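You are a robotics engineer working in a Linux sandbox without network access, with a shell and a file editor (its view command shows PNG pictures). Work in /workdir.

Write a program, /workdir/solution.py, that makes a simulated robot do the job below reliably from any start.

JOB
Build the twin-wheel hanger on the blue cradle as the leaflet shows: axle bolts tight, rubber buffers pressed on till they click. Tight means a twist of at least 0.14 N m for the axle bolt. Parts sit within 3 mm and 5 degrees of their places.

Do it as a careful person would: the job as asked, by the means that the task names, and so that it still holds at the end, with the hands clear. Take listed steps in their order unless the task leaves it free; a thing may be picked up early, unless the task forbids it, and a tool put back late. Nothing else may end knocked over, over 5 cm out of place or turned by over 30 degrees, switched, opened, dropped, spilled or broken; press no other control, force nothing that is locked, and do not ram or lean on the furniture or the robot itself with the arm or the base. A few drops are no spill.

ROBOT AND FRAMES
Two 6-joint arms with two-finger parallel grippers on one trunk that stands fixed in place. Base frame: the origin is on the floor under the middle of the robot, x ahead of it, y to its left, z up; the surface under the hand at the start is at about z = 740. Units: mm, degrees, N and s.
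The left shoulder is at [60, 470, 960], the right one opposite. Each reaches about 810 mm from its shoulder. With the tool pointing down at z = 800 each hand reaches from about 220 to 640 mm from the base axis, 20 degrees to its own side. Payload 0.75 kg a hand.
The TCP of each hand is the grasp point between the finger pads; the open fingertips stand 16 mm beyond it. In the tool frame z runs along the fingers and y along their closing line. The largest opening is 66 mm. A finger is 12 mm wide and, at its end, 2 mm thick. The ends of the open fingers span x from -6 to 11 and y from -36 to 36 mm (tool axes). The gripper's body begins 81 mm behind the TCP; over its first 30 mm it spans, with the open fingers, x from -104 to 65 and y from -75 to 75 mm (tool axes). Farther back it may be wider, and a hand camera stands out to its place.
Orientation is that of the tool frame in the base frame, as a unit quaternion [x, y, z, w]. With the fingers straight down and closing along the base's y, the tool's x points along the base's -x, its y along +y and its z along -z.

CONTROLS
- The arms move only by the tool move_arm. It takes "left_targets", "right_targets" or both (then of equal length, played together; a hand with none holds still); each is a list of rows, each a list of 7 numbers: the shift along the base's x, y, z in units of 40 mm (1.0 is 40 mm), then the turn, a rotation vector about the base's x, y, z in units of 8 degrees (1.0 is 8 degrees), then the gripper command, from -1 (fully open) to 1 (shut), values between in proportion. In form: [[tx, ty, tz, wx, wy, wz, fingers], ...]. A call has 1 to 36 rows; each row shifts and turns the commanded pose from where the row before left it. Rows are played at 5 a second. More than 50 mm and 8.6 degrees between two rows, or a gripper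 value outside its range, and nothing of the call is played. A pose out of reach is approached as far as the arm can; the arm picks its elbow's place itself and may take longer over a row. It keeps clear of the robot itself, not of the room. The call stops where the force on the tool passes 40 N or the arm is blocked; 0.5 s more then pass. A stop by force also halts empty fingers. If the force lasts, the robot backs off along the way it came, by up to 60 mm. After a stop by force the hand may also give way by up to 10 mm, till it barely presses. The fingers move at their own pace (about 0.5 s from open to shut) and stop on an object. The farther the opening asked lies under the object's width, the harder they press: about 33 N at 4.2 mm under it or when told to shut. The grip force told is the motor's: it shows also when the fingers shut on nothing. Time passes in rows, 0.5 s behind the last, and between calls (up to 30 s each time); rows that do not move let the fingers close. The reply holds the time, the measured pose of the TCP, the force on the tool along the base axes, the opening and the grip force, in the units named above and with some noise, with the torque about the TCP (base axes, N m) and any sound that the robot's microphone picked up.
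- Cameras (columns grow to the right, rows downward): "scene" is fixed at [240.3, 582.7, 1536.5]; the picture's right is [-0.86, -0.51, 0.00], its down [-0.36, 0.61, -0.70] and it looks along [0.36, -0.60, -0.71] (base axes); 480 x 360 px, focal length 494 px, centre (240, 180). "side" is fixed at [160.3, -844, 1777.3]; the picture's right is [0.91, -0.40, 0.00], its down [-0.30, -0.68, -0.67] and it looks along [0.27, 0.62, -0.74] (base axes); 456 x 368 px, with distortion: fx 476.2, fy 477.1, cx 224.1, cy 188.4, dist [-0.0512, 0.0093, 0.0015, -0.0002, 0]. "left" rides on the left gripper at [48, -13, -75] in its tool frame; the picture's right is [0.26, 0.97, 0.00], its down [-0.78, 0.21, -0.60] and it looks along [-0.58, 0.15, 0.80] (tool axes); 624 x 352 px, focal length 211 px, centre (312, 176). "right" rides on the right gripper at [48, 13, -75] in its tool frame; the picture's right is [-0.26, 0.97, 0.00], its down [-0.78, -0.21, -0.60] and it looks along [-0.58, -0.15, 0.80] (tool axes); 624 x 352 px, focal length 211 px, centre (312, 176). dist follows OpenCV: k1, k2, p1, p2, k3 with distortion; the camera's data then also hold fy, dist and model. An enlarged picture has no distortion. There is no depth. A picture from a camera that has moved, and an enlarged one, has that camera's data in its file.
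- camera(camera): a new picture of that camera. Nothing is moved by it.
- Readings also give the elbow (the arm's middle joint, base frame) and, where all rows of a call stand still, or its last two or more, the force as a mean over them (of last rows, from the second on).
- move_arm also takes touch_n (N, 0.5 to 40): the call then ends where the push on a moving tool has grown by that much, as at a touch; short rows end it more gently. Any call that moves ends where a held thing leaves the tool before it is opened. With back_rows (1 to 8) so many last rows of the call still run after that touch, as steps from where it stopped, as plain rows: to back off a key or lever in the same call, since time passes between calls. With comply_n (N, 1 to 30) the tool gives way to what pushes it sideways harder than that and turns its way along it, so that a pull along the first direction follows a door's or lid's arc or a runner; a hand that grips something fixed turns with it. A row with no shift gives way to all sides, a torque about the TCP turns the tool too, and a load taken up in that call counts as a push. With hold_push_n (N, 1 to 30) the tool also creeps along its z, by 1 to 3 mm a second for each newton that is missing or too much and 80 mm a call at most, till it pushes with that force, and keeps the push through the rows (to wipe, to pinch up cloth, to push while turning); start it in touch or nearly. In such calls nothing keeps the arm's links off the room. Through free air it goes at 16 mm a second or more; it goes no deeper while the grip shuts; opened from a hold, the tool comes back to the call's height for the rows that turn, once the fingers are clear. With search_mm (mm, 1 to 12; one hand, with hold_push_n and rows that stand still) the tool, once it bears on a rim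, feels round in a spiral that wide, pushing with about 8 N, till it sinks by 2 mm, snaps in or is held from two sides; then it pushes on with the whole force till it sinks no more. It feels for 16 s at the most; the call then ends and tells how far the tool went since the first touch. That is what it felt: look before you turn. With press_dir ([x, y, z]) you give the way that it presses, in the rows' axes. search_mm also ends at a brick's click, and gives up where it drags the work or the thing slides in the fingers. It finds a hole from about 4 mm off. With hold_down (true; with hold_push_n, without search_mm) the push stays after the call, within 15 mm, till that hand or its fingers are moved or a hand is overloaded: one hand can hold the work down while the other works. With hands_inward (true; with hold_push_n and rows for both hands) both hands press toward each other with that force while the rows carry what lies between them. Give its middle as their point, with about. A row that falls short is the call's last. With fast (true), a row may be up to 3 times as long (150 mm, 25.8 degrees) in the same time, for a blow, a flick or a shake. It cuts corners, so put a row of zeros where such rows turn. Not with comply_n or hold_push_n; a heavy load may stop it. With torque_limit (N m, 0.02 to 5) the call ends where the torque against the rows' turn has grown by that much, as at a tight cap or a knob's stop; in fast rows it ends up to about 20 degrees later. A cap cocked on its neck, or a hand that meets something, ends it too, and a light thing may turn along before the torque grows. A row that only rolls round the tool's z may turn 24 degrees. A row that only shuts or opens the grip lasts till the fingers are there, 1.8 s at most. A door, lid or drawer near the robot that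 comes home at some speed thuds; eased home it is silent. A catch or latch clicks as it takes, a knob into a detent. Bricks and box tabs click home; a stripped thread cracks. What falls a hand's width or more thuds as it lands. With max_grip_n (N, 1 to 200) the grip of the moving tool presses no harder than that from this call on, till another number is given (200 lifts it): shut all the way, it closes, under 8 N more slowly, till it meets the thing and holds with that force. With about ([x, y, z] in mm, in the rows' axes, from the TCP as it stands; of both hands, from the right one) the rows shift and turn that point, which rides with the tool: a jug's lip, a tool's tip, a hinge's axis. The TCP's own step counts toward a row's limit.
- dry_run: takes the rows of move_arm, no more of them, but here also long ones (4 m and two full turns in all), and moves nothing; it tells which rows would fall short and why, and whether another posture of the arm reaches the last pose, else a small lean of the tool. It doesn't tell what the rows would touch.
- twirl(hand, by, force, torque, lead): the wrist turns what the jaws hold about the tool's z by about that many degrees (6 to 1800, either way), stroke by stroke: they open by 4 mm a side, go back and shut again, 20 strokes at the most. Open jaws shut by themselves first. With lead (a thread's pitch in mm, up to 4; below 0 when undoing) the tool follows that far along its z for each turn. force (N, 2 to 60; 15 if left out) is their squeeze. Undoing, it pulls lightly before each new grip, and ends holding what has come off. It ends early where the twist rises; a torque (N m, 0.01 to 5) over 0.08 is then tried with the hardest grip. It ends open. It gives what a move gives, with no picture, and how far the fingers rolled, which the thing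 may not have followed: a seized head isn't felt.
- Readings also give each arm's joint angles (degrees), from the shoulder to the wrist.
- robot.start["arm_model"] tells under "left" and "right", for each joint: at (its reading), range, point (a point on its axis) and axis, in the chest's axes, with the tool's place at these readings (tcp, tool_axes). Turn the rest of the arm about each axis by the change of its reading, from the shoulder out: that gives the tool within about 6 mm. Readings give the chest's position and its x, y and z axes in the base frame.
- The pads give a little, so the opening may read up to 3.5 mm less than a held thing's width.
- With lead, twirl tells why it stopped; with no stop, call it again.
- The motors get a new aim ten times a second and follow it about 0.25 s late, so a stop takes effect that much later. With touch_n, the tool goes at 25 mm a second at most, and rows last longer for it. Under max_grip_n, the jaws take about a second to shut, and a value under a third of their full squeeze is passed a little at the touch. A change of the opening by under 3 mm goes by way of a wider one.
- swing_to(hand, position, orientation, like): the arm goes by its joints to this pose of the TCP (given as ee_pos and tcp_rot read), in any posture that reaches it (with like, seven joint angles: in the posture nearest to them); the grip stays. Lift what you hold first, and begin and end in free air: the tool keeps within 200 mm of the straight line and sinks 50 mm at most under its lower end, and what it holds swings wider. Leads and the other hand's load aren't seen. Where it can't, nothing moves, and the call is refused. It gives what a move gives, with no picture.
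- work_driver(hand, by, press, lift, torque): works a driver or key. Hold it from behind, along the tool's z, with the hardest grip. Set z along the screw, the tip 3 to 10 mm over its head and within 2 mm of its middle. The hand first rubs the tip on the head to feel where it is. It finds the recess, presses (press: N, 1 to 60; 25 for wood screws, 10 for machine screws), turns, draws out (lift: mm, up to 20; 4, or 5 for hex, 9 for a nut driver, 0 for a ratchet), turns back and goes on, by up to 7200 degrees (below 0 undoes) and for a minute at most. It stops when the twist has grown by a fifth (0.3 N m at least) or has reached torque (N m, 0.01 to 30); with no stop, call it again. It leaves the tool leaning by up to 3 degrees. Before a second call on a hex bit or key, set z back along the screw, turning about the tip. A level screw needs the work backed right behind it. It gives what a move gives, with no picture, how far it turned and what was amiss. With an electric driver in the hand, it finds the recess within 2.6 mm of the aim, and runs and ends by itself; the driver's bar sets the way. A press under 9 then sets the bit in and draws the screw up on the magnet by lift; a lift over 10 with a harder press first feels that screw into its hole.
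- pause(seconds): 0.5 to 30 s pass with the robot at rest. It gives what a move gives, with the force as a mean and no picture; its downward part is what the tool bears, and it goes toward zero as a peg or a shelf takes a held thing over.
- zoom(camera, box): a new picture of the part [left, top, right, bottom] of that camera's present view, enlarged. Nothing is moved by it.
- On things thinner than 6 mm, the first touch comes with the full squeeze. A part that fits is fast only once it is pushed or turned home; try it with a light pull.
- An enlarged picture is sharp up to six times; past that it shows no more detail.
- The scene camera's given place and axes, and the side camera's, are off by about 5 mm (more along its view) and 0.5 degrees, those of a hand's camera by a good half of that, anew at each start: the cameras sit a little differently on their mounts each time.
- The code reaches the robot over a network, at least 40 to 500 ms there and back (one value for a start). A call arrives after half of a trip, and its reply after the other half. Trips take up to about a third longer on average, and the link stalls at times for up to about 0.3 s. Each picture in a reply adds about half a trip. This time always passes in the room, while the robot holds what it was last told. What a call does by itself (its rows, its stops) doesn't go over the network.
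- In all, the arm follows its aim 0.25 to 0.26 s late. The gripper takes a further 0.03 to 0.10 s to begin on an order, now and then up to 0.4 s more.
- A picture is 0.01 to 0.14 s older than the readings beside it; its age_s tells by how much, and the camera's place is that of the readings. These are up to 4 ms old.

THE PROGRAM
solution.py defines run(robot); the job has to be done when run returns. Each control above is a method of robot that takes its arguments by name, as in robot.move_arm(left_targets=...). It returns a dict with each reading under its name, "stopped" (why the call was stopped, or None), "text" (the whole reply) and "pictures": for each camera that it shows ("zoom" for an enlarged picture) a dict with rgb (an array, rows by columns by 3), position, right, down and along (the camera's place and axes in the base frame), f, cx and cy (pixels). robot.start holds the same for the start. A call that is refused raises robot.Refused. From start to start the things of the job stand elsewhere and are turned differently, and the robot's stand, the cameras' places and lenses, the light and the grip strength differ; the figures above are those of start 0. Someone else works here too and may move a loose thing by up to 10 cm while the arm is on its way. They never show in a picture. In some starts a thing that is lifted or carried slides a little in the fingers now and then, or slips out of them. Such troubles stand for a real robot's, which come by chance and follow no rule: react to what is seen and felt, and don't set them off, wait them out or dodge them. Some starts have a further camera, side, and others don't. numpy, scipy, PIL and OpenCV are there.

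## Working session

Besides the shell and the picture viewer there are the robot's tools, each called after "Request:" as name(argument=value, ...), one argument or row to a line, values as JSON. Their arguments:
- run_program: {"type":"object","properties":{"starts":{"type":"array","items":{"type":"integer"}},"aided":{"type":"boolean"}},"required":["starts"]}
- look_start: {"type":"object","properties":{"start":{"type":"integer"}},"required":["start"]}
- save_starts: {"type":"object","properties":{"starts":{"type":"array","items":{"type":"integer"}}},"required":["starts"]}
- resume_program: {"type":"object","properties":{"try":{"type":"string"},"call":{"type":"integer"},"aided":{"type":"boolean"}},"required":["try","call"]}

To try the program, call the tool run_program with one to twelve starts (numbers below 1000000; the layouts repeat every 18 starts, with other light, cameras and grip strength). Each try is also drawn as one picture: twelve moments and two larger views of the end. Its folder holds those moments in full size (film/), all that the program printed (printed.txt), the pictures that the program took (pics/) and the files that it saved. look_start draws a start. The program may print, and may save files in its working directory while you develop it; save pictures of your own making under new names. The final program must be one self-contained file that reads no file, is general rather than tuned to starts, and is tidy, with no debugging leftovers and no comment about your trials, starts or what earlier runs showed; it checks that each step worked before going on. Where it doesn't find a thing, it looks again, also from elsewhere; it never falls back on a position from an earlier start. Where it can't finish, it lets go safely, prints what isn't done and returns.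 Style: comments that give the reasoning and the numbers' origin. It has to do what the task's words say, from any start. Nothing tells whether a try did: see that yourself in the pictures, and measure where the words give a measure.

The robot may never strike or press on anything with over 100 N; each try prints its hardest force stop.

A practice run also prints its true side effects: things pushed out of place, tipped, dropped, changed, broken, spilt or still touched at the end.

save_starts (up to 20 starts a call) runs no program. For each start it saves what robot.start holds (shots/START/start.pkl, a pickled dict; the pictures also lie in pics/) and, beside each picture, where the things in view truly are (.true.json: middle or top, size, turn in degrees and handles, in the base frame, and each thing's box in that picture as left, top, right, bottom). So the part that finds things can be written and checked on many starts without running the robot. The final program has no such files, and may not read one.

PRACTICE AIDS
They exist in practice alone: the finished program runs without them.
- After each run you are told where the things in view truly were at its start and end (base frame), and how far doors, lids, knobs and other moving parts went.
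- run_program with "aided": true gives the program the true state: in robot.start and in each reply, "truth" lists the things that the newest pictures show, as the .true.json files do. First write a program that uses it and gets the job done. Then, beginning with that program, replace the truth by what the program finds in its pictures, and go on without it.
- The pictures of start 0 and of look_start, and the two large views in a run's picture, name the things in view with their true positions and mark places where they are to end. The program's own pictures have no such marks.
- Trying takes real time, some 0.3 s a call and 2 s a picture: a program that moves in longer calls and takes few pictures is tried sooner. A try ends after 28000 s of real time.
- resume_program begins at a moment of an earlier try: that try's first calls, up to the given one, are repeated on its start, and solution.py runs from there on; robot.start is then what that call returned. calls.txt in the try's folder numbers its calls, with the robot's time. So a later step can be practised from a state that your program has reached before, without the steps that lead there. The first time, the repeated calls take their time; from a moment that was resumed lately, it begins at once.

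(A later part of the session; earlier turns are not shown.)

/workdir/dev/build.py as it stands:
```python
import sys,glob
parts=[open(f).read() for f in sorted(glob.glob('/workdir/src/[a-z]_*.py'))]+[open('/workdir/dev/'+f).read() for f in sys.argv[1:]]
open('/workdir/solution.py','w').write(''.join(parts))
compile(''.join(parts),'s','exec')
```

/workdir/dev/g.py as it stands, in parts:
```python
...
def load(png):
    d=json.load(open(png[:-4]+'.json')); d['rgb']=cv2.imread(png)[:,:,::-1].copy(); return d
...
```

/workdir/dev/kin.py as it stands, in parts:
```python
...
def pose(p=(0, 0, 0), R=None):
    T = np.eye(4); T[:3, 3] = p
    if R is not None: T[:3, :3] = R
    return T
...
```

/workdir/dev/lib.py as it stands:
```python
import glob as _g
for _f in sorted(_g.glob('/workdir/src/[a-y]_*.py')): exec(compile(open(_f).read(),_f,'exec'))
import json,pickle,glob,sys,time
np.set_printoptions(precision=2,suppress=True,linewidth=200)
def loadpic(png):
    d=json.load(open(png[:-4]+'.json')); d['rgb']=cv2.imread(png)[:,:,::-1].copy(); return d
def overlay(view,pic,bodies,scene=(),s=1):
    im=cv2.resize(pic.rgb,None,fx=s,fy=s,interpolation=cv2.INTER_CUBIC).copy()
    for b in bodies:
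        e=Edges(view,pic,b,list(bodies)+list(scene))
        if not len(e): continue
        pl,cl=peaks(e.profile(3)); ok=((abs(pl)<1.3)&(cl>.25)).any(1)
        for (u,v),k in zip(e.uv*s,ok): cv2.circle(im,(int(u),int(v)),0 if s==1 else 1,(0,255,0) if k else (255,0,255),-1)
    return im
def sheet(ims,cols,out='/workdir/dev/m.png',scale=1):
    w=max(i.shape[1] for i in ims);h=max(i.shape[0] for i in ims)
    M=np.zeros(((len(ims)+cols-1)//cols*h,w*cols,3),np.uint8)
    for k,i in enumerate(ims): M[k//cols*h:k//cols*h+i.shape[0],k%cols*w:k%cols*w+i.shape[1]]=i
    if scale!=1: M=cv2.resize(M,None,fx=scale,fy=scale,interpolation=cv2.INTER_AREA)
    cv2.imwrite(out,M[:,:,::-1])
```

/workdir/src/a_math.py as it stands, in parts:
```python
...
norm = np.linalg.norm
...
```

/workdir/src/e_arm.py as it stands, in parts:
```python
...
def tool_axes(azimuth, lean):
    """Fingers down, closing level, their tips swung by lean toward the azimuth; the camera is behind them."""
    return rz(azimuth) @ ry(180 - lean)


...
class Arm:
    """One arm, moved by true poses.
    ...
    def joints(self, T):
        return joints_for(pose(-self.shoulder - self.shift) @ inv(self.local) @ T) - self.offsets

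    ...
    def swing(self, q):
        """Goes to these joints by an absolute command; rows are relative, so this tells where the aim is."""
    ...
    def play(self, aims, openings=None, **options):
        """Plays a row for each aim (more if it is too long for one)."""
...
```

Request:
run_program(
  starts=[0,1,2,3,4,5,6,7,8],
)

```text
start 0: the program ran to its end; ended at 50 s after 39 calls; force stops 0; side effects: none; picture: runs/010_start0/film.png
truly, at the start (base frame, mm): hanger frame middle [592.0, 225.0, 767.0], turned -76.0 degrees; nylon wheel middle [421.0, 29.0, 749.0], turned 155.0 degrees; brass bush middle [598.0, -167.0, 773.0], turned -84.0 degrees; axle washer middle [548.0, -172.0, 770.0], turned -84.0 degrees; nylon wheel middle [410.0, -346.0, 749.0], turned 171.0 degrees; brass bush middle [603.0, -219.0, 773.0], turned -84.0 degrees; axle washer middle [553.0, -224.0, 770.0], turned -84.0 degrees; axle bolt middle [581.0, -300.0, 747.0], turned -135.0 degrees; rubber buffer middle [498.0, -177.0, 769.0], turned -84.0 degrees; axle bolt middle [407.0, -231.0, 747.0], turned -14.0 degrees; rubber buffer middle [503.0, -229.0, 769.0], turned -84.0 degrees; coil spring middle [395.0, -430.0, 751.0], turned -95.0 degrees; nylon guide middle [485.0, -395.0, 753.0], turned -84.0 degrees; nylon guide middle [475.0, -455.0, 753.0], turned -98.0 degrees; axle board middle [575.0, -195.0, 756.0], turned -84.0 degrees; latch plate middle [595.0, -435.0, 749.0], turned -87.0 degrees
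truly, at the end (base frame, mm): hanger frame middle [592.0, 225.0, 767.0], turned -76.0 degrees; nylon wheel middle [421.0, 29.0, 749.0], turned 155.0 degrees; brass bush middle [598.0, -167.0, 773.0], turned -84.0 degrees; axle washer middle [548.0, -172.0, 770.0], turned -84.0 degrees; nylon wheel middle [410.0, -346.0, 749.0], turned 171.0 degrees; brass bush middle [603.0, -219.0, 773.0], turned -84.0 degrees; axle washer middle [553.0, -224.0, 770.0], turned -84.0 degrees; axle bolt middle [581.0, -300.0, 747.0], turned -135.0 degrees; rubber buffer middle [498.0, -177.0, 769.0], turned -84.0 degrees; axle bolt middle [407.0, -231.0, 747.0], turned -14.0 degrees; rubber buffer middle [503.0, -229.0, 769.0], turned -84.0 degrees; coil spring middle [395.0, -430.0, 751.0], turned -95.0 degrees; anti-jump disc middle [410.0, 450.0, 749.0], turned -90.0 degrees; nylon guide middle [475.0, -455.0, 753.0], turned -98.0 degrees; nylon guide middle [485.0, -395.0, 753.0], turned -84.0 degrees; wax pot middle [510.0, 435.0, 763.0], turned -90.0 degrees
left [ 1.8 -0.3  3.2 -0.1 -0.3 -0.2] [ 0.02 -0.12 -0.41  0.13  0.14  0.1   0.21  0.84  0.39  0.12  0.05  0.29]
left [-0.2  0.7 -0.7 -0.3  0.1  0.2] [ 0.1  -0.13 -0.3   0.01  0.08  0.09  0.23  0.84  0.39  0.11  0.05  0.29]
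left [ 0.3 -0.1 -0.6 -0.   0.1  0.3] [ 0.11 -0.06 -0.32 -0.01  0.08 -0.03  0.24  0.84  0.39  0.1   0.05  0.28]
right [ 0.3  0.4  1.8  0.1 -0.1  0.2] [ 0.01 -0.08 -0.18 -0.02  0.11 -0.08  0.22  0.84  0.37  0.12  0.05  0.3 ]
right [-1.4 -0.2 -0.3 -0.   0.1 -0.1] [ 0.05 -0.15 -0.05  0.01  0.15 -0.02  0.21  0.84  0.37  0.11  0.05  0.29]
right [ 0.3 -0.2 -1.1  0.  -0.2 -0.1] [ 0.04 -0.1   0.02 -0.02  0.04  0.01  0.21  0.84  0.37  0.12  0.05  0.29]

start 1: the program ran to its end; ended at 55 s after 39 calls; force stops 0; side effects: none; picture: runs/010_start1/film.png
truly, at the start (base frame, mm): hanger frame middle [495.0, 217.0, 765.0], turned -2.0 degrees; nylon wheel middle [346.0, 19.0, 749.0], turned 120.0 degrees; brass bush middle [524.0, -217.0, 773.0], turned -90.0 degrees; axle washer middle [474.0, -217.0, 770.0], turned -90.0 degrees; nylon wheel middle [349.0, -135.0, 749.0], turned -159.0 degrees; brass bush middle [524.0, -269.0, 773.0], turned -90.0 degrees; axle washer middle [474.0, -269.0, 770.0], turned -90.0 degrees; axle bolt middle [450.0, -148.0, 747.0], turned 5.0 degrees; rubber buffer middle [424.0, -217.0, 769.0], turned -90.0 degrees; axle bolt middle [343.0, -289.0, 747.0], turned 40.0 degrees; rubber buffer middle [424.0, -269.0, 769.0], turned -90.0 degrees; axle board middle [499.0, -243.0, 756.0], turned -90.0 degrees; nylon guide middle [435.0, -395.0, 753.0], turned -84.0 degrees; coil spring middle [345.0, -430.0, 751.0], turned -95.0 degrees; nylon guide middle [425.0, -455.0, 753.0], turned -98.0 degrees; latch plate middle [545.0, -435.0, 749.0], turned -87.0 degrees
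truly, at the end (base frame, mm): hanger frame middle [495.0, 217.0, 765.0], turned -2.0 degrees; nylon wheel middle [346.0, 19.0, 749.0], turned 120.0 degrees; brass bush middle [524.0, -217.0, 773.0], turned -90.0 degrees; axle washer middle [474.0, -217.0, 770.0], turned -90.0 degrees; nylon wheel middle [349.0, -135.0, 749.0], turned -159.0 degrees; brass bush middle [524.0, -269.0, 773.0], turned -90.0 degrees; axle washer middle [474.0, -269.0, 770.0], turned -90.0 degrees; axle bolt middle [450.0, -148.0, 747.0], turned 5.0 degrees; rubber buffer middle [424.0, -217.0, 769.0], turned -90.0 degrees; axle bolt middle [343.0, -289.0, 747.0], turned 40.0 degrees; rubber buffer middle [424.0, -269.0, 769.0], turned -90.0 degrees; coil spring middle [345.0, -430.0, 751.0], turned -95.0 degrees; anti-jump disc middle [360.0, 450.0, 749.0], turned -90.0 degrees; anti-jump disc middle [345.0, 530.0, 749.0], turned -90.0 degrees; nylon guide middle [425.0, -455.0, 753.0], turned -98.0 degrees; wax pot middle [460.0, 435.0, 763.0], turned -90.0 degrees
left [-0.7 -0.4  0.8 -0.1 -0.1 -0.2] [-0.05 -0.12  0.01 -0.03  0.04  0.06  0.23  0.84  0.36  0.12  0.05  0.3 ]
left [ 1.3  0.   0.4 -0.2  0.   0.3] [ 0.02 -0.07 -0.12 -0.09 -0.   -0.03  0.26  0.84  0.36  0.12  0.06  0.28]
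left [ 0.1 -0.5 -0.3  0.1  0.2  0.2] [-0.01  0.   -0.18 -0.09  0.06 -0.12  0.26  0.85  0.37  0.12  0.05  0.28]
right [-2.7  0.6  1.9  0.4  0.1  0.3] [ 0.1  -0.33  0.14  0.28  0.06 -0.1   0.25  0.83  0.35  0.13  0.05  0.3 ]
right [-0.6 -1.6 -2.3 -0.  -0.1 -0.2] [ 0.07 -0.34  0.46  0.22 -0.09 -0.03  0.27  0.82  0.34  0.13  0.05  0.29]
right [ 0.6  0.3 -0.5 -0.3  0.  -0.1] [ 0.09 -0.24  0.37  0.12 -0.03  0.02  0.27  0.82  0.34  0.14  0.05  0.28]

start 2: the program ran to its end; ended at 54 s after 39 calls; force stops 0; side effects: none; picture: runs/010_start2/film.png
truly, at the start (base frame, mm): hanger frame middle [407.0, 341.0, 765.0], turned 47.0 degrees; nylon wheel middle [342.0, 60.0, 749.0], turned -60.0 degrees; brass bush middle [511.0, -54.0, 773.0], turned -86.0 degrees; axle washer middle [462.0, -58.0, 770.0], turned -86.0 degrees; nylon wheel middle [344.0, -194.0, 749.0], turned -64.0 degrees; brass bush middle [515.0, -106.0, 773.0], turned -86.0 degrees; axle washer middle [466.0, -110.0, 770.0], turned -86.0 degrees; axle bolt middle [625.0, -208.0, 747.0], turned 1.0 degrees; rubber buffer middle [412.0, -62.0, 769.0], turned -86.0 degrees; axle bolt middle [468.0, -179.0, 747.0], turned 9.0 degrees; rubber buffer middle [416.0, -113.0, 769.0], turned -86.0 degrees; axle board middle [489.0, -82.0, 756.0], turned -86.0 degrees; nylon guide middle [435.0, -295.0, 753.0], turned -84.0 degrees; coil spring middle [345.0, -330.0, 751.0], turned -95.0 degrees; nylon guide middle [425.0, -355.0, 753.0], turned -98.0 degrees; latch plate middle [545.0, -335.0, 749.0], turned -87.0 degrees
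truly, at the end (base frame, mm): hanger frame middle [407.0, 341.0, 765.0], turned 47.0 degrees; nylon wheel middle [342.0, 60.0, 749.0], turned -60.0 degrees; brass bush middle [511.0, -54.0, 773.0], turned -86.0 degrees; axle washer middle [462.0, -58.0, 770.0], turned -86.0 degrees; nylon wheel middle [344.0, -194.0, 749.0], turned -64.0 degrees; brass bush middle [515.0, -106.0, 773.0], turned -86.0 degrees; axle washer middle [466.0, -110.0, 770.0], turned -86.0 degrees; axle bolt middle [625.0, -208.0, 747.0], turned 1.0 degrees; rubber buffer middle [412.0, -62.0, 769.0], turned -86.0 degrees; axle bolt middle [468.0, -179.0, 747.0], turned 9.0 degrees; rubber buffer middle [416.0, -113.0, 769.0], turned -86.0 degrees; latch bar middle [345.0, -530.0, 746.0], turned -88.0 degrees; anti-jump disc middle [360.0, 550.0, 749.0], turned -90.0 degrees; wax pot middle [460.0, 535.0, 763.0], turned -90.0 degrees; coil spring middle [345.0, -330.0, 751.0], turned -95.0 degrees; nylon guide middle [425.0, -355.0, 753.0], turned -98.0 degrees
left [-0.5 -1.1  3.1  0.  -0.4 -0.2] [-0.11 -0.28 -0.19  0.06  0.12 -0.03  0.25  0.83  0.37  0.12  0.05  0.3 ]
left [ 0.3  0.2 -0.9 -0.1 -0.1 -0.1] [-0.09 -0.25 -0.12  0.07 -0.01  0.01  0.26  0.83  0.37  0.12  0.06  0.31]
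left [-0.2  0.6 -1.5 -0.1  0.3  0.2] [-0.04 -0.17 -0.06 -0.02  0.03 -0.03  0.27  0.83  0.37  0.12  0.06  0.3 ]
right [ 0.4 -0.3  1.8  0.2 -0.1  0.2] [-0.03 -0.15 -0.09 -0.01  0.07 -0.13  0.21  0.84  0.37  0.12  0.05  0.29]
right [ 0.6 -0.1 -1.   0.2 -0.   0.1] [-0.07 -0.09 -0.05  0.04 -0.05 -0.19  0.22  0.84  0.36  0.12  0.06  0.3 ]
right [ 0.2  0.6 -0.7  0.  -0.  -0.3] [-0.05 -0.03 -0.07  0.04 -0.1  -0.05  0.22  0.84  0.37  0.12  0.06  0.29]

start 3: the program ran to its end; ended at 53 s after 39 calls; force stops 0; side effects: none; picture: runs/010_start3/film.png
truly, at the start (base frame, mm): hanger frame middle [494.0, 213.0, 766.0], turned -18.0 degrees; nylon wheel middle [313.0, 0.0, 749.0], turned -154.0 degrees; brass bush middle [508.0, -252.0, 773.0], turned -93.0 degrees; axle washer middle [458.0, -249.0, 770.0], turned -93.0 degrees; nylon wheel middle [309.0, -369.0, 749.0], turned -146.0 degrees; brass bush middle [505.0, -304.0, 773.0], turned -93.0 degrees; axle washer middle [455.0, -301.0, 770.0], turned -93.0 degrees; axle bolt middle [494.0, -192.0, 747.0], turned -95.0 degrees; rubber buffer middle [408.0, -246.0, 769.0], turned -93.0 degrees; axle bolt middle [608.0, -166.0, 747.0], turned 102.0 degrees; rubber buffer middle [405.0, -298.0, 769.0], turned -93.0 degrees; coil spring middle [345.0, -480.0, 751.0], turned -95.0 degrees; frame rest middle [507.0, 231.0, 746.0], turned -174.0 degrees; nylon guide middle [435.0, -445.0, 753.0], turned -84.0 degrees; nylon guide middle [425.0, -505.0, 753.0], turned -98.0 degrees; axle board middle [481.0, -277.0, 756.0], turned -93.0 degrees
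truly, at the end (base frame, mm): hanger frame middle [494.0, 213.0, 766.0], turned -18.0 degrees; nylon wheel middle [313.0, 0.0, 749.0], turned -154.0 degrees; brass bush middle [508.0, -252.0, 773.0], turned -93.0 degrees; axle washer middle [458.0, -249.0, 770.0], turned -93.0 degrees; nylon wheel middle [309.0, -369.0, 749.0], turned -146.0 degrees; brass bush middle [505.0, -304.0, 773.0], turned -93.0 degrees; axle washer middle [455.0, -301.0, 770.0], turned -93.0 degrees; axle bolt middle [494.0, -192.0, 747.0], turned -95.0 degrees; rubber buffer middle [408.0, -246.0, 769.0], turned -93.0 degrees; axle bolt middle [608.0, -166.0, 747.0], turned 102.0 degrees; rubber buffer middle [405.0, -298.0, 769.0], turned -93.0 degrees; coil spring middle [345.0, -480.0, 751.0], turned -95.0 degrees; anti-jump disc middle [345.0, 480.0, 749.0], turned -90.0 degrees; anti-jump disc middle [360.0, 400.0, 749.0], turned -90.0 degrees; nylon guide middle [425.0, -505.0, 753.0], turned -98.0 degrees; nylon guide middle [435.0, -445.0, 753.0], turned -84.0 degrees
left [-1.2 -1.   2.3  0.  -0.3 -0. ] [-0.12 -0.27 -0.06 -0.    0.1  -0.1   0.25  0.83  0.36  0.12  0.05  0.3 ]
left [ 0.8 -0.  -0.1 -0.2 -0.1  0.2] [-0.07 -0.25 -0.09 -0.05 -0.   -0.15  0.27  0.83  0.36  0.12  0.06  0.3 ]
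left [-0.3  0.3 -2.   0.1  0.1  0.1] [-0.07 -0.16  0.03 -0.02 -0.05 -0.19  0.27  0.83  0.36  0.12  0.06  0.29]
right [-1.1  0.3  1.2  0.2 -0.2  0.2] [ 0.06 -0.2   0.06  0.04 -0.02 -0.05  0.24  0.84  0.36  0.12  0.05  0.3 ]
right [ 0.7  0.1  0.2  0.1 -0.  -0.2] [ 0.03 -0.18 -0.    0.06 -0.05  0.02  0.25  0.84  0.36  0.12  0.05  0.29]
right [-0.6 -1.  -0.7 -0.1  0.2  0. ] [ 0.01 -0.19  0.1   0.05  0.03 -0.02  0.26  0.84  0.36  0.12  0.05  0.29]

start 4: the program ran to its end; ended at 44 s after 39 calls; force stops 0; side effects: none; picture: runs/010_start4/film.png
truly, at the start (base frame, mm): hanger frame middle [458.0, 229.0, 766.0], turned -72.0 degrees; nylon wheel middle [321.0, -218.0, 749.0], turned 83.0 degrees; brass bush middle [503.0, -189.0, 773.0], turned -88.0 degrees; axle washer middle [453.0, -190.0, 770.0], turned -88.0 degrees; nylon wheel middle [296.0, -54.0, 749.0], turned 95.0 degrees; brass bush middle [505.0, -241.0, 773.0], turned -88.0 degrees; axle washer middle [455.0, -242.0, 770.0], turned -88.0 degrees; axle bolt middle [288.0, -139.0, 747.0], turned -76.0 degrees; rubber buffer middle [403.0, -192.0, 769.0], turned -88.0 degrees; axle bolt middle [413.0, -340.0, 747.0], turned -74.0 degrees; rubber buffer middle [405.0, -244.0, 769.0], turned -88.0 degrees; axle board middle [479.0, -216.0, 756.0], turned -88.0 degrees; frame rest middle [477.0, 251.0, 746.0], turned 168.0 degrees; nylon guide middle [385.0, -395.0, 753.0], turned -84.0 degrees; coil spring middle [295.0, -430.0, 751.0], turned -95.0 degrees; nylon guide middle [375.0, -455.0, 753.0], turned -98.0 degrees
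truly, at the end (base frame, mm): hanger frame middle [458.0, 229.0, 766.0], turned -72.0 degrees; nylon wheel middle [321.0, -218.0, 749.0], turned 83.0 degrees; brass bush middle [503.0, -189.0, 773.0], turned -88.0 degrees; axle washer middle [453.0, -190.0, 770.0], turned -88.0 degrees; nylon wheel middle [296.0, -54.0, 749.0], turned 95.0 degrees; brass bush middle [505.0, -241.0, 773.0], turned -88.0 degrees; axle washer middle [455.0, -242.0, 770.0], turned -88.0 degrees; axle bolt middle [288.0, -139.0, 747.0], turned -76.0 degrees; rubber buffer middle [403.0, -192.0, 769.0], turned -88.0 degrees; axle bolt middle [413.0, -340.0, 747.0], turned -74.0 degrees; rubber buffer middle [405.0, -244.0, 769.0], turned -88.0 degrees; anti-jump disc middle [310.0, 450.0, 749.0], turned -90.0 degrees; coil spring middle [295.0, -430.0, 751.0], turned -95.0 degrees; nylon guide middle [375.0, -455.0, 753.0], turned -98.0 degrees; anti-jump disc middle [295.0, 530.0, 749.0], turned -90.0 degrees; wax pot middle [410.0, 435.0, 763.0], turned -90.0 degrees
left [-0.6 -2.8  2.3 -0.1 -0.4 -0.2] [-0.18 -0.14 -0.25 -0.09 -0.01 -0.07  0.27  0.84  0.38  0.12  0.05  0.3 ]
left [ 0.3  1.3 -1.9  0.1  0.2  0.2] [-0.09 -0.02 -0.14 -0.08 -0.03 -0.09  0.3   0.84  0.38  0.13  0.05  0.3 ]
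left [-0.7  0.1 -1.3  0.1 -0.2 -0.1] [-0.12 -0.02  0.01 -0.02 -0.12 -0.06  0.3   0.84  0.37  0.13  0.05  0.3 ]
right [-1.5  0.1  1.8  0.3 -0.2  0.2] [ 0.06 -0.3   0.11  0.1  -0.   -0.05  0.24  0.83  0.35  0.12  0.05  0.3 ]
right [ 1.2 -1.4 -2.5 -0.1 -0.3  0.2] [ 0.   -0.2   0.28 -0.07 -0.21 -0.17  0.27  0.83  0.35  0.14  0.06  0.31]
right [ 0.3  0.9 -0.6  0.2  0.1 -0.4] [ 0.01 -0.11  0.21  0.   -0.25  0.01  0.27  0.83  0.35  0.14  0.06  0.3 ]

start 5: the program ran to its end; ended at 48 s after 39 calls; force stops 0; side effects: none; picture: runs/010_start5/film.png
truly, at the start (base frame, mm): hanger frame middle [374.0, 264.0, 765.0], turned 52.0 degrees; nylon wheel middle [318.0, 45.0, 749.0], turned -171.0 degrees; brass bush middle [565.0, -157.0, 773.0], turned -83.0 degrees; axle washer middle [515.0, -163.0, 770.0], turned -83.0 degrees; nylon wheel middle [362.0, -92.0, 749.0], turned 1.0 degrees; brass bush middle [571.0, -209.0, 773.0], turned -83.0 degrees; axle washer middle [521.0, -214.0, 770.0], turned -83.0 degrees; axle bolt middle [298.0, -187.0, 747.0], turned 35.0 degrees; rubber buffer middle [466.0, -168.0, 769.0], turned -83.0 degrees; axle bolt middle [596.0, -17.0, 747.0], turned 18.0 degrees; rubber buffer middle [472.0, -220.0, 769.0], turned -83.0 degrees; nylon guide middle [435.0, -345.0, 753.0], turned -84.0 degrees; coil spring middle [345.0, -380.0, 751.0], turned -95.0 degrees; nylon guide middle [425.0, -405.0, 753.0], turned -98.0 degrees; axle board middle [543.0, -186.0, 756.0], turned -83.0 degrees; latch plate middle [545.0, -385.0, 749.0], turned -87.0 degrees
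truly, at the end (base frame, mm): hanger frame middle [374.0, 264.0, 765.0], turned 52.0 degrees; nylon wheel middle [318.0, 45.0, 749.0], turned -171.0 degrees; brass bush middle [565.0, -157.0, 773.0], turned -83.0 degrees; axle washer middle [515.0, -163.0, 770.0], turned -83.0 degrees; nylon wheel middle [362.0, -92.0, 749.0], turned 1.0 degrees; brass bush middle [571.0, -209.0, 773.0], turned -83.0 degrees; axle washer middle [521.0, -214.0, 770.0], turned -83.0 degrees; axle bolt middle [298.0, -187.0, 747.0], turned 35.0 degrees; rubber buffer middle [466.0, -168.0, 769.0], turned -83.0 degrees; axle bolt middle [596.0, -17.0, 747.0], turned 18.0 degrees; rubber buffer middle [472.0, -220.0, 769.0], turned -83.0 degrees; anti-jump disc middle [360.0, 500.0, 749.0], turned -90.0 degrees; coil spring middle [345.0, -380.0, 751.0], turned -95.0 degrees; anti-jump disc middle [345.0, 580.0, 749.0], turned -90.0 degrees; nylon guide middle [425.0, -405.0, 753.0], turned -98.0 degrees; wax pot middle [460.0, 485.0, 763.0], turned -90.0 degrees
left [ 0.5 -0.6  1.1 -0.1 -0.4 -0.2] [-0.04 -0.1  -0.09  0.09 -0.11  0.05  0.23  0.84  0.37  0.12  0.05  0.3 ]
left [-1.   0.1 -0.6 -0.1  0.1  0.3] [-0.04 -0.13  0.03  0.01 -0.11 -0.09  0.23  0.84  0.36  0.11  0.05  0.28]
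left [ 0.9  0.5 -0.6 -0.   0.4  0.4] [ 0.03  0.   -0.09 -0.04  0.01 -0.2   0.25  0.84  0.37  0.1   0.04  0.27]
right [ 0.1  1.3  1.6  0.1 -0.2  0.4] [ 0.07 -0.04 -0.23 -0.03  0.03 -0.17  0.24  0.85  0.38  0.12  0.05  0.29]
right [ 0.6 -1.   0.   0.2  0.2 -0.3] [-0.03 -0.04 -0.22  0.07  0.07 -0.12  0.28  0.85  0.38  0.11  0.05  0.28]
right [ 0.4 -0.1 -0.6 -0.1  0.1 -0.3] [-0.04  0.03 -0.25  0.04  0.08  0.    0.28  0.85  0.38  0.11  0.05  0.27]

start 6: the program ran to its end; ended at 51 s after 39 calls; force stops 0; side effects: none; picture: runs/010_start6/film.png
truly, at the start (base frame, mm): hanger frame middle [525.0, 257.0, 766.0], turned 94.0 degrees; nylon wheel middle [381.0, -158.0, 749.0], turned 8.0 degrees; brass bush middle [566.0, -193.0, 773.0], turned -91.0 degrees; axle washer middle [516.0, -192.0, 770.0], turned -91.0 degrees; nylon wheel middle [373.0, -260.0, 749.0], turned 69.0 degrees; brass bush middle [565.0, -245.0, 773.0], turned -91.0 degrees; axle washer middle [515.0, -244.0, 770.0], turned -91.0 degrees; axle bolt middle [676.0, -91.0, 747.0], turned -32.0 degrees; rubber buffer middle [466.0, -192.0, 769.0], turned -91.0 degrees; axle bolt middle [660.0, -342.0, 747.0], turned -106.0 degrees; rubber buffer middle [465.0, -244.0, 769.0], turned -91.0 degrees; axle board middle [541.0, -218.0, 756.0], turned -91.0 degrees; coil spring middle [395.0, -430.0, 751.0], turned -95.0 degrees; nylon guide middle [485.0, -395.0, 753.0], turned -84.0 degrees; frame rest middle [496.0, 258.0, 746.0], turned -158.0 degrees; nylon guide middle [475.0, -455.0, 753.0], turned -98.0 degrees
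truly, at the end (base frame, mm): hanger frame middle [525.0, 257.0, 766.0], turned 94.0 degrees; nylon wheel middle [381.0, -158.0, 749.0], turned 8.0 degrees; brass bush middle [566.0, -193.0, 773.0], turned -91.0 degrees; axle washer middle [516.0, -192.0, 770.0], turned -91.0 degrees; nylon wheel middle [373.0, -260.0, 749.0], turned 69.0 degrees; brass bush middle [565.0, -245.0, 773.0], turned -91.0 degrees; axle washer middle [515.0, -244.0, 770.0], turned -91.0 degrees; axle bolt middle [676.0, -91.0, 747.0], turned -32.0 degrees; rubber buffer middle [466.0, -192.0, 769.0], turned -91.0 degrees; axle bolt middle [660.0, -342.0, 747.0], turned -106.0 degrees; rubber buffer middle [465.0, -244.0, 769.0], turned -91.0 degrees; coil spring middle [395.0, -430.0, 751.0], turned -95.0 degrees; anti-jump disc middle [410.0, 450.0, 749.0], turned -90.0 degrees; anti-jump disc middle [395.0, 530.0, 749.0], turned -90.0 degrees; nylon guide middle [475.0, -455.0, 753.0], turned -98.0 degrees; nylon guide middle [485.0, -395.0, 753.0], turned -84.0 degrees
left [-0.2 -0.4  0.9  0.  -0.6 -0.2] [-0.08 -0.18  0.03  0.14 -0.15  0.    0.24  0.84  0.36  0.12  0.05  0.3 ]
left [ 0.6 -0.1  0.8 -0.3  0.2  0.2] [-0.01 -0.17 -0.09 -0.01 -0.08 -0.02  0.26  0.84  0.36  0.1   0.05  0.29]
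left [-0.2  0.8 -1.1  0.   0.1 -0. ] [ 0.02 -0.14  0.   -0.   -0.1   0.03  0.26  0.84  0.36  0.1   0.05  0.3 ]
right [ 0.3 -0.8  0.2  0.2 -0.2  0. ] [-0.04 -0.12  0.11 -0.06 -0.11 -0.06  0.21  0.84  0.35  0.12  0.05  0.3 ]
right [-0.2  1.   1.3  0.2 -0.   0.1] [-0.01 -0.18  0.01  0.02 -0.1  -0.07  0.19  0.84  0.35  0.11  0.05  0.3 ]
right [ 1.2 -0.2 -1.   0.1  0.1 -0.2] [-0.07 -0.06 -0.03  0.07 -0.17 -0.04  0.2   0.84  0.36  0.11  0.05  0.29]

start 7: the program ran to its end; ended at 43 s after 39 calls; force stops 0; side effects: none; picture: runs/010_start7/film.png
truly, at the start (base frame, mm): hanger frame middle [345.0, 349.0, 766.0], turned -68.0 degrees; nylon wheel middle [273.0, -89.0, 749.0], turned 47.0 degrees; brass bush middle [520.0, -84.0, 773.0], turned -89.0 degrees; axle washer middle [470.0, -84.0, 770.0], turned -89.0 degrees; nylon wheel middle [321.0, -217.0, 749.0], turned -78.0 degrees; brass bush middle [521.0, -136.0, 773.0], turned -89.0 degrees; axle washer middle [471.0, -136.0, 770.0], turned -89.0 degrees; axle bolt middle [298.0, 16.0, 747.0], turned -118.0 degrees; rubber buffer middle [420.0, -85.0, 769.0], turned -89.0 degrees; axle bolt middle [595.0, -246.0, 747.0], turned -11.0 degrees; rubber buffer middle [421.0, -137.0, 769.0], turned -89.0 degrees; nylon guide middle [385.0, -295.0, 753.0], turned -84.0 degrees; coil spring middle [295.0, -330.0, 751.0], turned -95.0 degrees; nylon guide middle [375.0, -355.0, 753.0], turned -98.0 degrees; axle board middle [496.0, -110.0, 756.0], turned -89.0 degrees; latch plate middle [495.0, -335.0, 749.0], turned -87.0 degrees
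truly, at the end (base frame, mm): hanger frame middle [345.0, 349.0, 766.0], turned -68.0 degrees; nylon wheel middle [273.0, -89.0, 749.0], turned 47.0 degrees; brass bush middle [520.0, -84.0, 773.0], turned -89.0 degrees; axle washer middle [470.0, -84.0, 770.0], turned -89.0 degrees; nylon wheel middle [321.0, -217.0, 749.0], turned -78.0 degrees; brass bush middle [521.0, -136.0, 773.0], turned -89.0 degrees; axle washer middle [471.0, -136.0, 770.0], turned -89.0 degrees; axle bolt middle [298.0, 16.0, 747.0], turned -118.0 degrees; rubber buffer middle [420.0, -85.0, 769.0], turned -89.0 degrees; axle bolt middle [595.0, -246.0, 747.0], turned -11.0 degrees; rubber buffer middle [421.0, -137.0, 769.0], turned -89.0 degrees; anti-jump disc middle [310.0, 550.0, 749.0], turned -90.0 degrees; wax pot middle [410.0, 535.0, 763.0], turned -90.0 degrees; latch bar middle [295.0, -530.0, 746.0], turned -88.0 degrees; nylon guide middle [375.0, -355.0, 753.0], turned -98.0 degrees; coil spring middle [295.0, -330.0, 751.0], turned -95.0 degrees
left [-0.5 -0.9  2.5 -0.2 -0.2 -0.4] [-0.07 -0.23 -0.15 -0.06  0.12  0.18  0.24  0.83  0.37  0.12  0.05  0.29]
left [ 0.8  0.8  0.1  0.  -0.1  0.2] [-0.02 -0.23 -0.16  0.01  0.07  0.13  0.27  0.83  0.37  0.13  0.05  0.28]
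left [ 1.1  1.2 -3.   0.3  0.3  0.1] [ 0.06  0.02 -0.14  0.07  0.06  0.14  0.28  0.84  0.37  0.13  0.05  0.28]
right [-1.4  0.8  1.4  0.1 -0.1  0.3] [ 0.1  -0.15 -0.02  0.06  0.08 -0.08  0.25  0.84  0.36  0.12  0.05  0.3 ]
right [ 0.6 -1.   0.7  0.2  0.  -0.4] [ 0.01 -0.23 -0.01  0.11  0.07  0.05  0.29  0.84  0.36  0.12  0.05  0.28]
right [ 0.3 -0.1 -3.1 -0.1  0.3 -0.2] [-0.01 -0.01  0.05  0.13  0.06  0.12  0.29  0.84  0.36  0.12  0.05  0.27]

start 8: the program ran to its end; ended at 51 s after 39 calls; force stops 0; side effects: none; picture: runs/010_start8/film.png
truly, at the start (base frame, mm): hanger frame middle [519.0, 212.0, 766.0], turned 174.0 degrees; nylon wheel middle [343.0, -165.0, 749.0], turned -58.0 degrees; brass bush middle [540.0, -194.0, 773.0], turned -91.0 degrees; axle washer middle [490.0, -194.0, 770.0], turned -91.0 degrees; nylon wheel middle [318.0, -268.0, 749.0], turned -159.0 degrees; brass bush middle [539.0, -246.0, 773.0], turned -91.0 degrees; axle washer middle [489.0, -246.0, 770.0], turned -91.0 degrees; axle bolt middle [613.0, -331.0, 747.0], turned 166.0 degrees; rubber buffer middle [440.0, -193.0, 769.0], turned -91.0 degrees; axle bolt middle [602.0, 12.0, 747.0], turned -35.0 degrees; rubber buffer middle [439.0, -245.0, 769.0], turned -91.0 degrees; nylon guide middle [435.0, -395.0, 753.0], turned -84.0 degrees; coil spring middle [345.0, -430.0, 751.0], turned -95.0 degrees; axle board middle [514.0, -220.0, 756.0], turned -91.0 degrees; frame rest middle [544.0, 215.0, 746.0], turned -163.0 degrees; nylon guide middle [425.0, -455.0, 753.0], turned -98.0 degrees
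truly, at the end (base frame, mm): hanger frame middle [519.0, 212.0, 766.0], turned 174.0 degrees; nylon wheel middle [343.0, -165.0, 749.0], turned -58.0 degrees; brass bush middle [540.0, -194.0, 773.0], turned -91.0 degrees; axle washer middle [490.0, -194.0, 770.0], turned -91.0 degrees; nylon wheel middle [318.0, -268.0, 749.0], turned -159.0 degrees; brass bush middle [539.0, -246.0, 773.0], turned -91.0 degrees; axle washer middle [489.0, -246.0, 770.0], turned -91.0 degrees; axle bolt middle [613.0, -331.0, 747.0], turned 166.0 degrees; rubber buffer middle [440.0, -193.0, 769.0], turned -91.0 degrees; axle bolt middle [602.0, 12.0, 747.0], turned -35.0 degrees; rubber buffer middle [439.0, -245.0, 769.0], turned -91.0 degrees; anti-jump disc middle [360.0, 450.0, 749.0], turned -90.0 degrees; coil spring middle [345.0, -430.0, 751.0], turned -95.0 degrees; anti-jump disc middle [345.0, 530.0, 749.0], turned -90.0 degrees; nylon guide middle [425.0, -455.0, 753.0], turned -98.0 degrees; wax pot middle [460.0, 435.0, 763.0], turned -90.0 degrees
left [ 0.9 -1.5  2.3  0.  -0.3 -0.3] [-0.08 -0.04 -0.35  0.08  0.07  0.08  0.24  0.85  0.39  0.12  0.05  0.3 ]
left [-1.1  1.5 -1.1  0.  -0.   0.1] [-0.04 -0.12 -0.1   0.11  0.03  0.07  0.26  0.84  0.38  0.12  0.05  0.29]
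left [ 1.2  0.1 -0.3 -0.1 -0.   0.1] [ 0.   -0.04 -0.18  0.09 -0.04  0.08  0.27  0.84  0.38  0.12  0.05  0.29]
right [ 1.7  1.1  2.3  0.2 -0.1  0.2] [-0.03  0.03 -0.43 -0.01  0.09 -0.13  0.21  0.85  0.39  0.12  0.05  0.29]
right [-0.8 -0.9 -0.6 -0.   0.2 -0.4] [-0.06 -0.   -0.3   0.04  0.17  0.05  0.23  0.85  0.39  0.11  0.04  0.27]
right [ 0.1 -0.4 -1.2 -0.   0.1  0.3] [-0.08  0.06 -0.24  0.05  0.13 -0.08  0.23  0.85  0.39  0.11  0.05  0.28]
```

```bash
cd /workdir/dev; cat > an13.py <<'E'
from lib import *
E=np.array([m for s in range(9) for m in pickle.load(open(f'../runs/010_start{s}/log.pkl','rb'))['moves']])
for k in range(E.shape[1]): print(k,'xy',np.sort(norm(E[:,k,:2],axis=1))[[2,9,15,17]],'z',E[:,k,2].mean().round(2),E[:,k,2].std().round(2),'rot',norm(E[:,k,3:],axis=1).mean().round(2))
ims=[]
for s in (3,):
    L=pickle.load(open(f'../runs/010_start{s}/log.pkl','rb'))
    ims+=[v[4][0]['rgb'] for v in L['views']]
sheet(ims,3,scale=.9)
E
python3 an13.py
```

```text
0 xy [0.57 1.35 2.58 2.94] z -1.63 1.75 rot 0.33
1 xy [0.35 1.   1.34 1.84] z -0.7 0.88 rot 0.34
2 xy [0.19 0.58 1.16 1.68] z -0.59 0.75 rot 0.41
3 xy [0.2  0.67 0.88 1.53] z -0.31 0.64 rot 0.5
4 xy [0.43 0.72 1.32 1.85] z -0.23 0.94 rot 0.5
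5 xy [0.27 0.63 1.23 1.33] z -0.44 1.29 rot 0.52
6 xy [0.38 0.71 1.21 1.52] z -0.46 1.32 rot 0.58
7 xy [0.16 0.53 1.46 1.77] z -0.26 1.49 rot 0.56
8 xy [0.23 0.73 0.97 2.05] z -0.67 1.03 rot 0.65
9 xy [0.28 0.82 1.44 2.05] z -0.57 1.44 rot 0.56
```

View /workdir/dev/m.png

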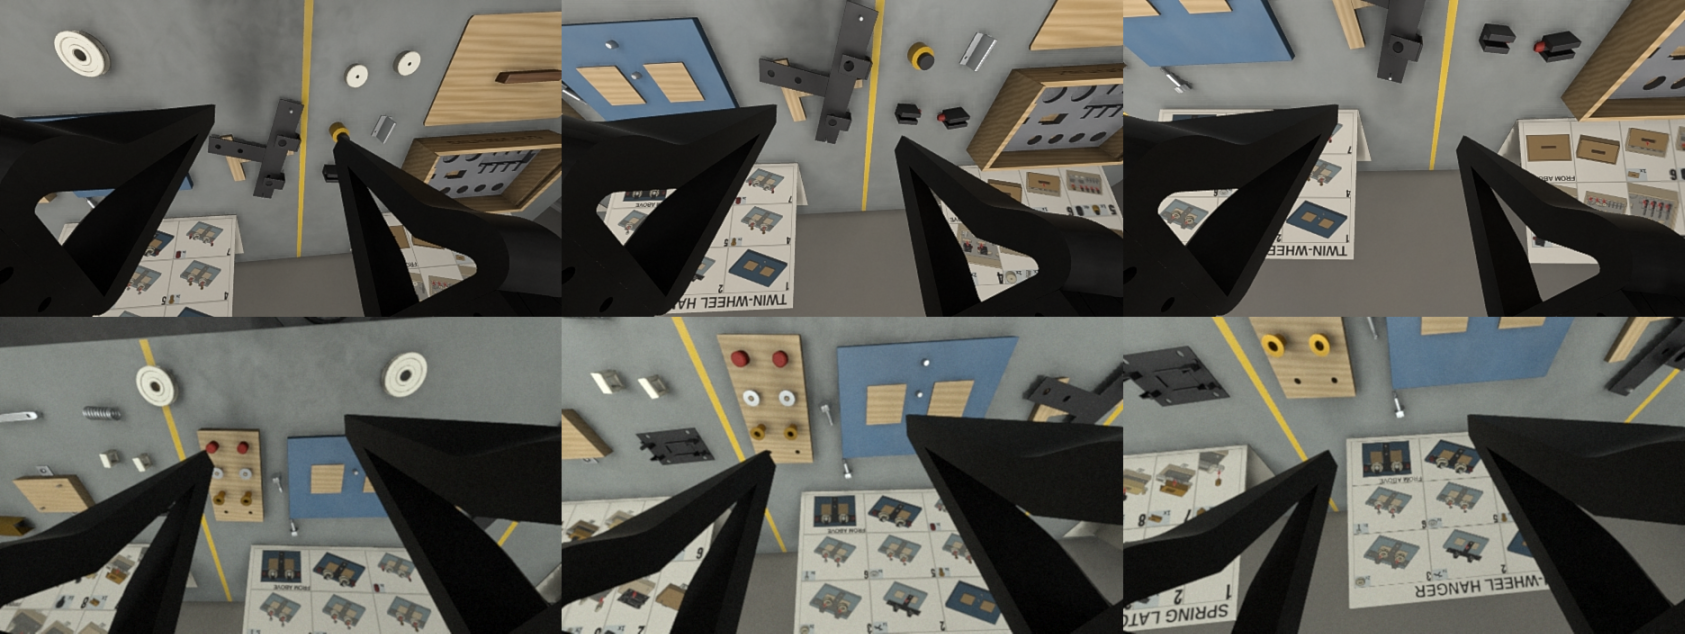

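```bash
cd /workdir; cat > dev/x.py <<'E'

import pickle,time
def run(robot):
  LOG=[]
  try:
    A=Arm(robot,'left'); A.swing(A.joints(pose([560,40,900],tool_axes(-42,25))))
    def mv(kind,u,n=1):
        A.play([A.aim+(u-A.aim)*(i+1)/n for i in range(n)]); LOG.append((kind,A.aim.copy(),A.q.copy()))
    d=np.array([.045,-.05,.1,.05,-.08,.05]); 
    for s,n in ((1,30),(.3,30),(3,16)):
        mv('pre',A.aim+d*25,5)
        for i in range(n): mv(f'm{s}',A.aim+d*s)
        for i in range(3): mv('zero',A.aim)
        d=-d
    for i in range(20): mv('rev',A.aim+np.array([0,0,0,0,.3,0])*(-1)**i)
    for i in range(12): mv('in2',A.aim+np.array([0,.4,0,0,0,0])*(-1)**(i+1))
    for i in range(12): mv('zero',A.aim)
  finally:
    pickle.dump(LOG,open('log.pkl','wb'))
E
python3 dev/build.py x.py
```

```text
(no output)
```

Request:
run_program(
  starts=[9],
)

```text
start 9: the program ran to its end; ended at 137 s after 133 calls; force stops 0; side effects: none; picture: runs/011_start9/film.png
truly, at the start (base frame, mm): hanger frame middle [445.0, 238.0, 761.0], turned 67.0 degrees; nylon wheel middle [310.0, 9.0, 749.0], turned 135.0 degrees; brass bush middle [482.0, -203.0, 773.0], turned -73.0 degrees; axle washer middle [434.0, -218.0, 770.0], turned -73.0 degrees; nylon wheel middle [284.0, -297.0, 749.0], turned -13.0 degrees; brass bush middle [497.0, -253.0, 773.0], turned -73.0 degrees; axle washer middle [449.0, -268.0, 770.0], turned -73.0 degrees; axle bolt middle [341.0, -110.0, 747.0], turned -171.0 degrees; rubber buffer middle [386.0, -233.0, 769.0], turned -73.0 degrees; axle bolt middle [584.0, -36.0, 747.0], turned -165.0 degrees; rubber buffer middle [402.0, -282.0, 769.0], turned -73.0 degrees; nylon guide middle [385.0, -395.0, 753.0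], turned -84.0 degrees; frame rest middle [364.0, 244.0, 746.0], turned 161.0 degrees; nylon guide middle [375.0, -455.0, 753.0], turned -98.0 degrees; coil spring middle [295.0, -430.0, 751.0], turned -95.0 degrees; axle board middle [466.0, -235.0, 756.0], turned -73.0 degrees
truly, at the end (base frame, mm): hanger frame middle [445.0, 238.0, 761.0], turned 67.0 degrees; nylon wheel middle [310.0, 9.0, 749.0], turned 135.0 degrees; brass bush middle [482.0, -203.0, 773.0], turned -73.0 degrees; axle washer middle [434.0, -218.0, 770.0], turned -73.0 degrees; nylon wheel middle [284.0, -297.0, 749.0], turned -13.0 degrees; brass bush middle [497.0, -253.0, 773.0], turned -73.0 degrees; axle washer middle [449.0, -268.0, 770.0], turned -73.0 degrees; axle bolt middle [341.0, -110.0, 747.0], turned -171.0 degrees; rubber buffer middle [386.0, -233.0, 769.0], turned -73.0 degrees; axle bolt middle [584.0, -36.0, 747.0], turned -165.0 degrees; rubber buffer middle [402.0, -282.0, 769.0], turned -73.0 degrees; leaflet middle [730.0, -41.0, 873.0], turned -92.0 degrees; nylon guide middle [385.0, -395.0, 753.0], turned -84.0 degrees; nylon guide middle [375.0, -455.0, 753.0], turned -98.0 degrees; coil spring middle [295.0, -430.0, 751.0], turned -95.0 degrees; axle board middle [466.0, -235.0, 756.0], turned -73.0 degrees
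```

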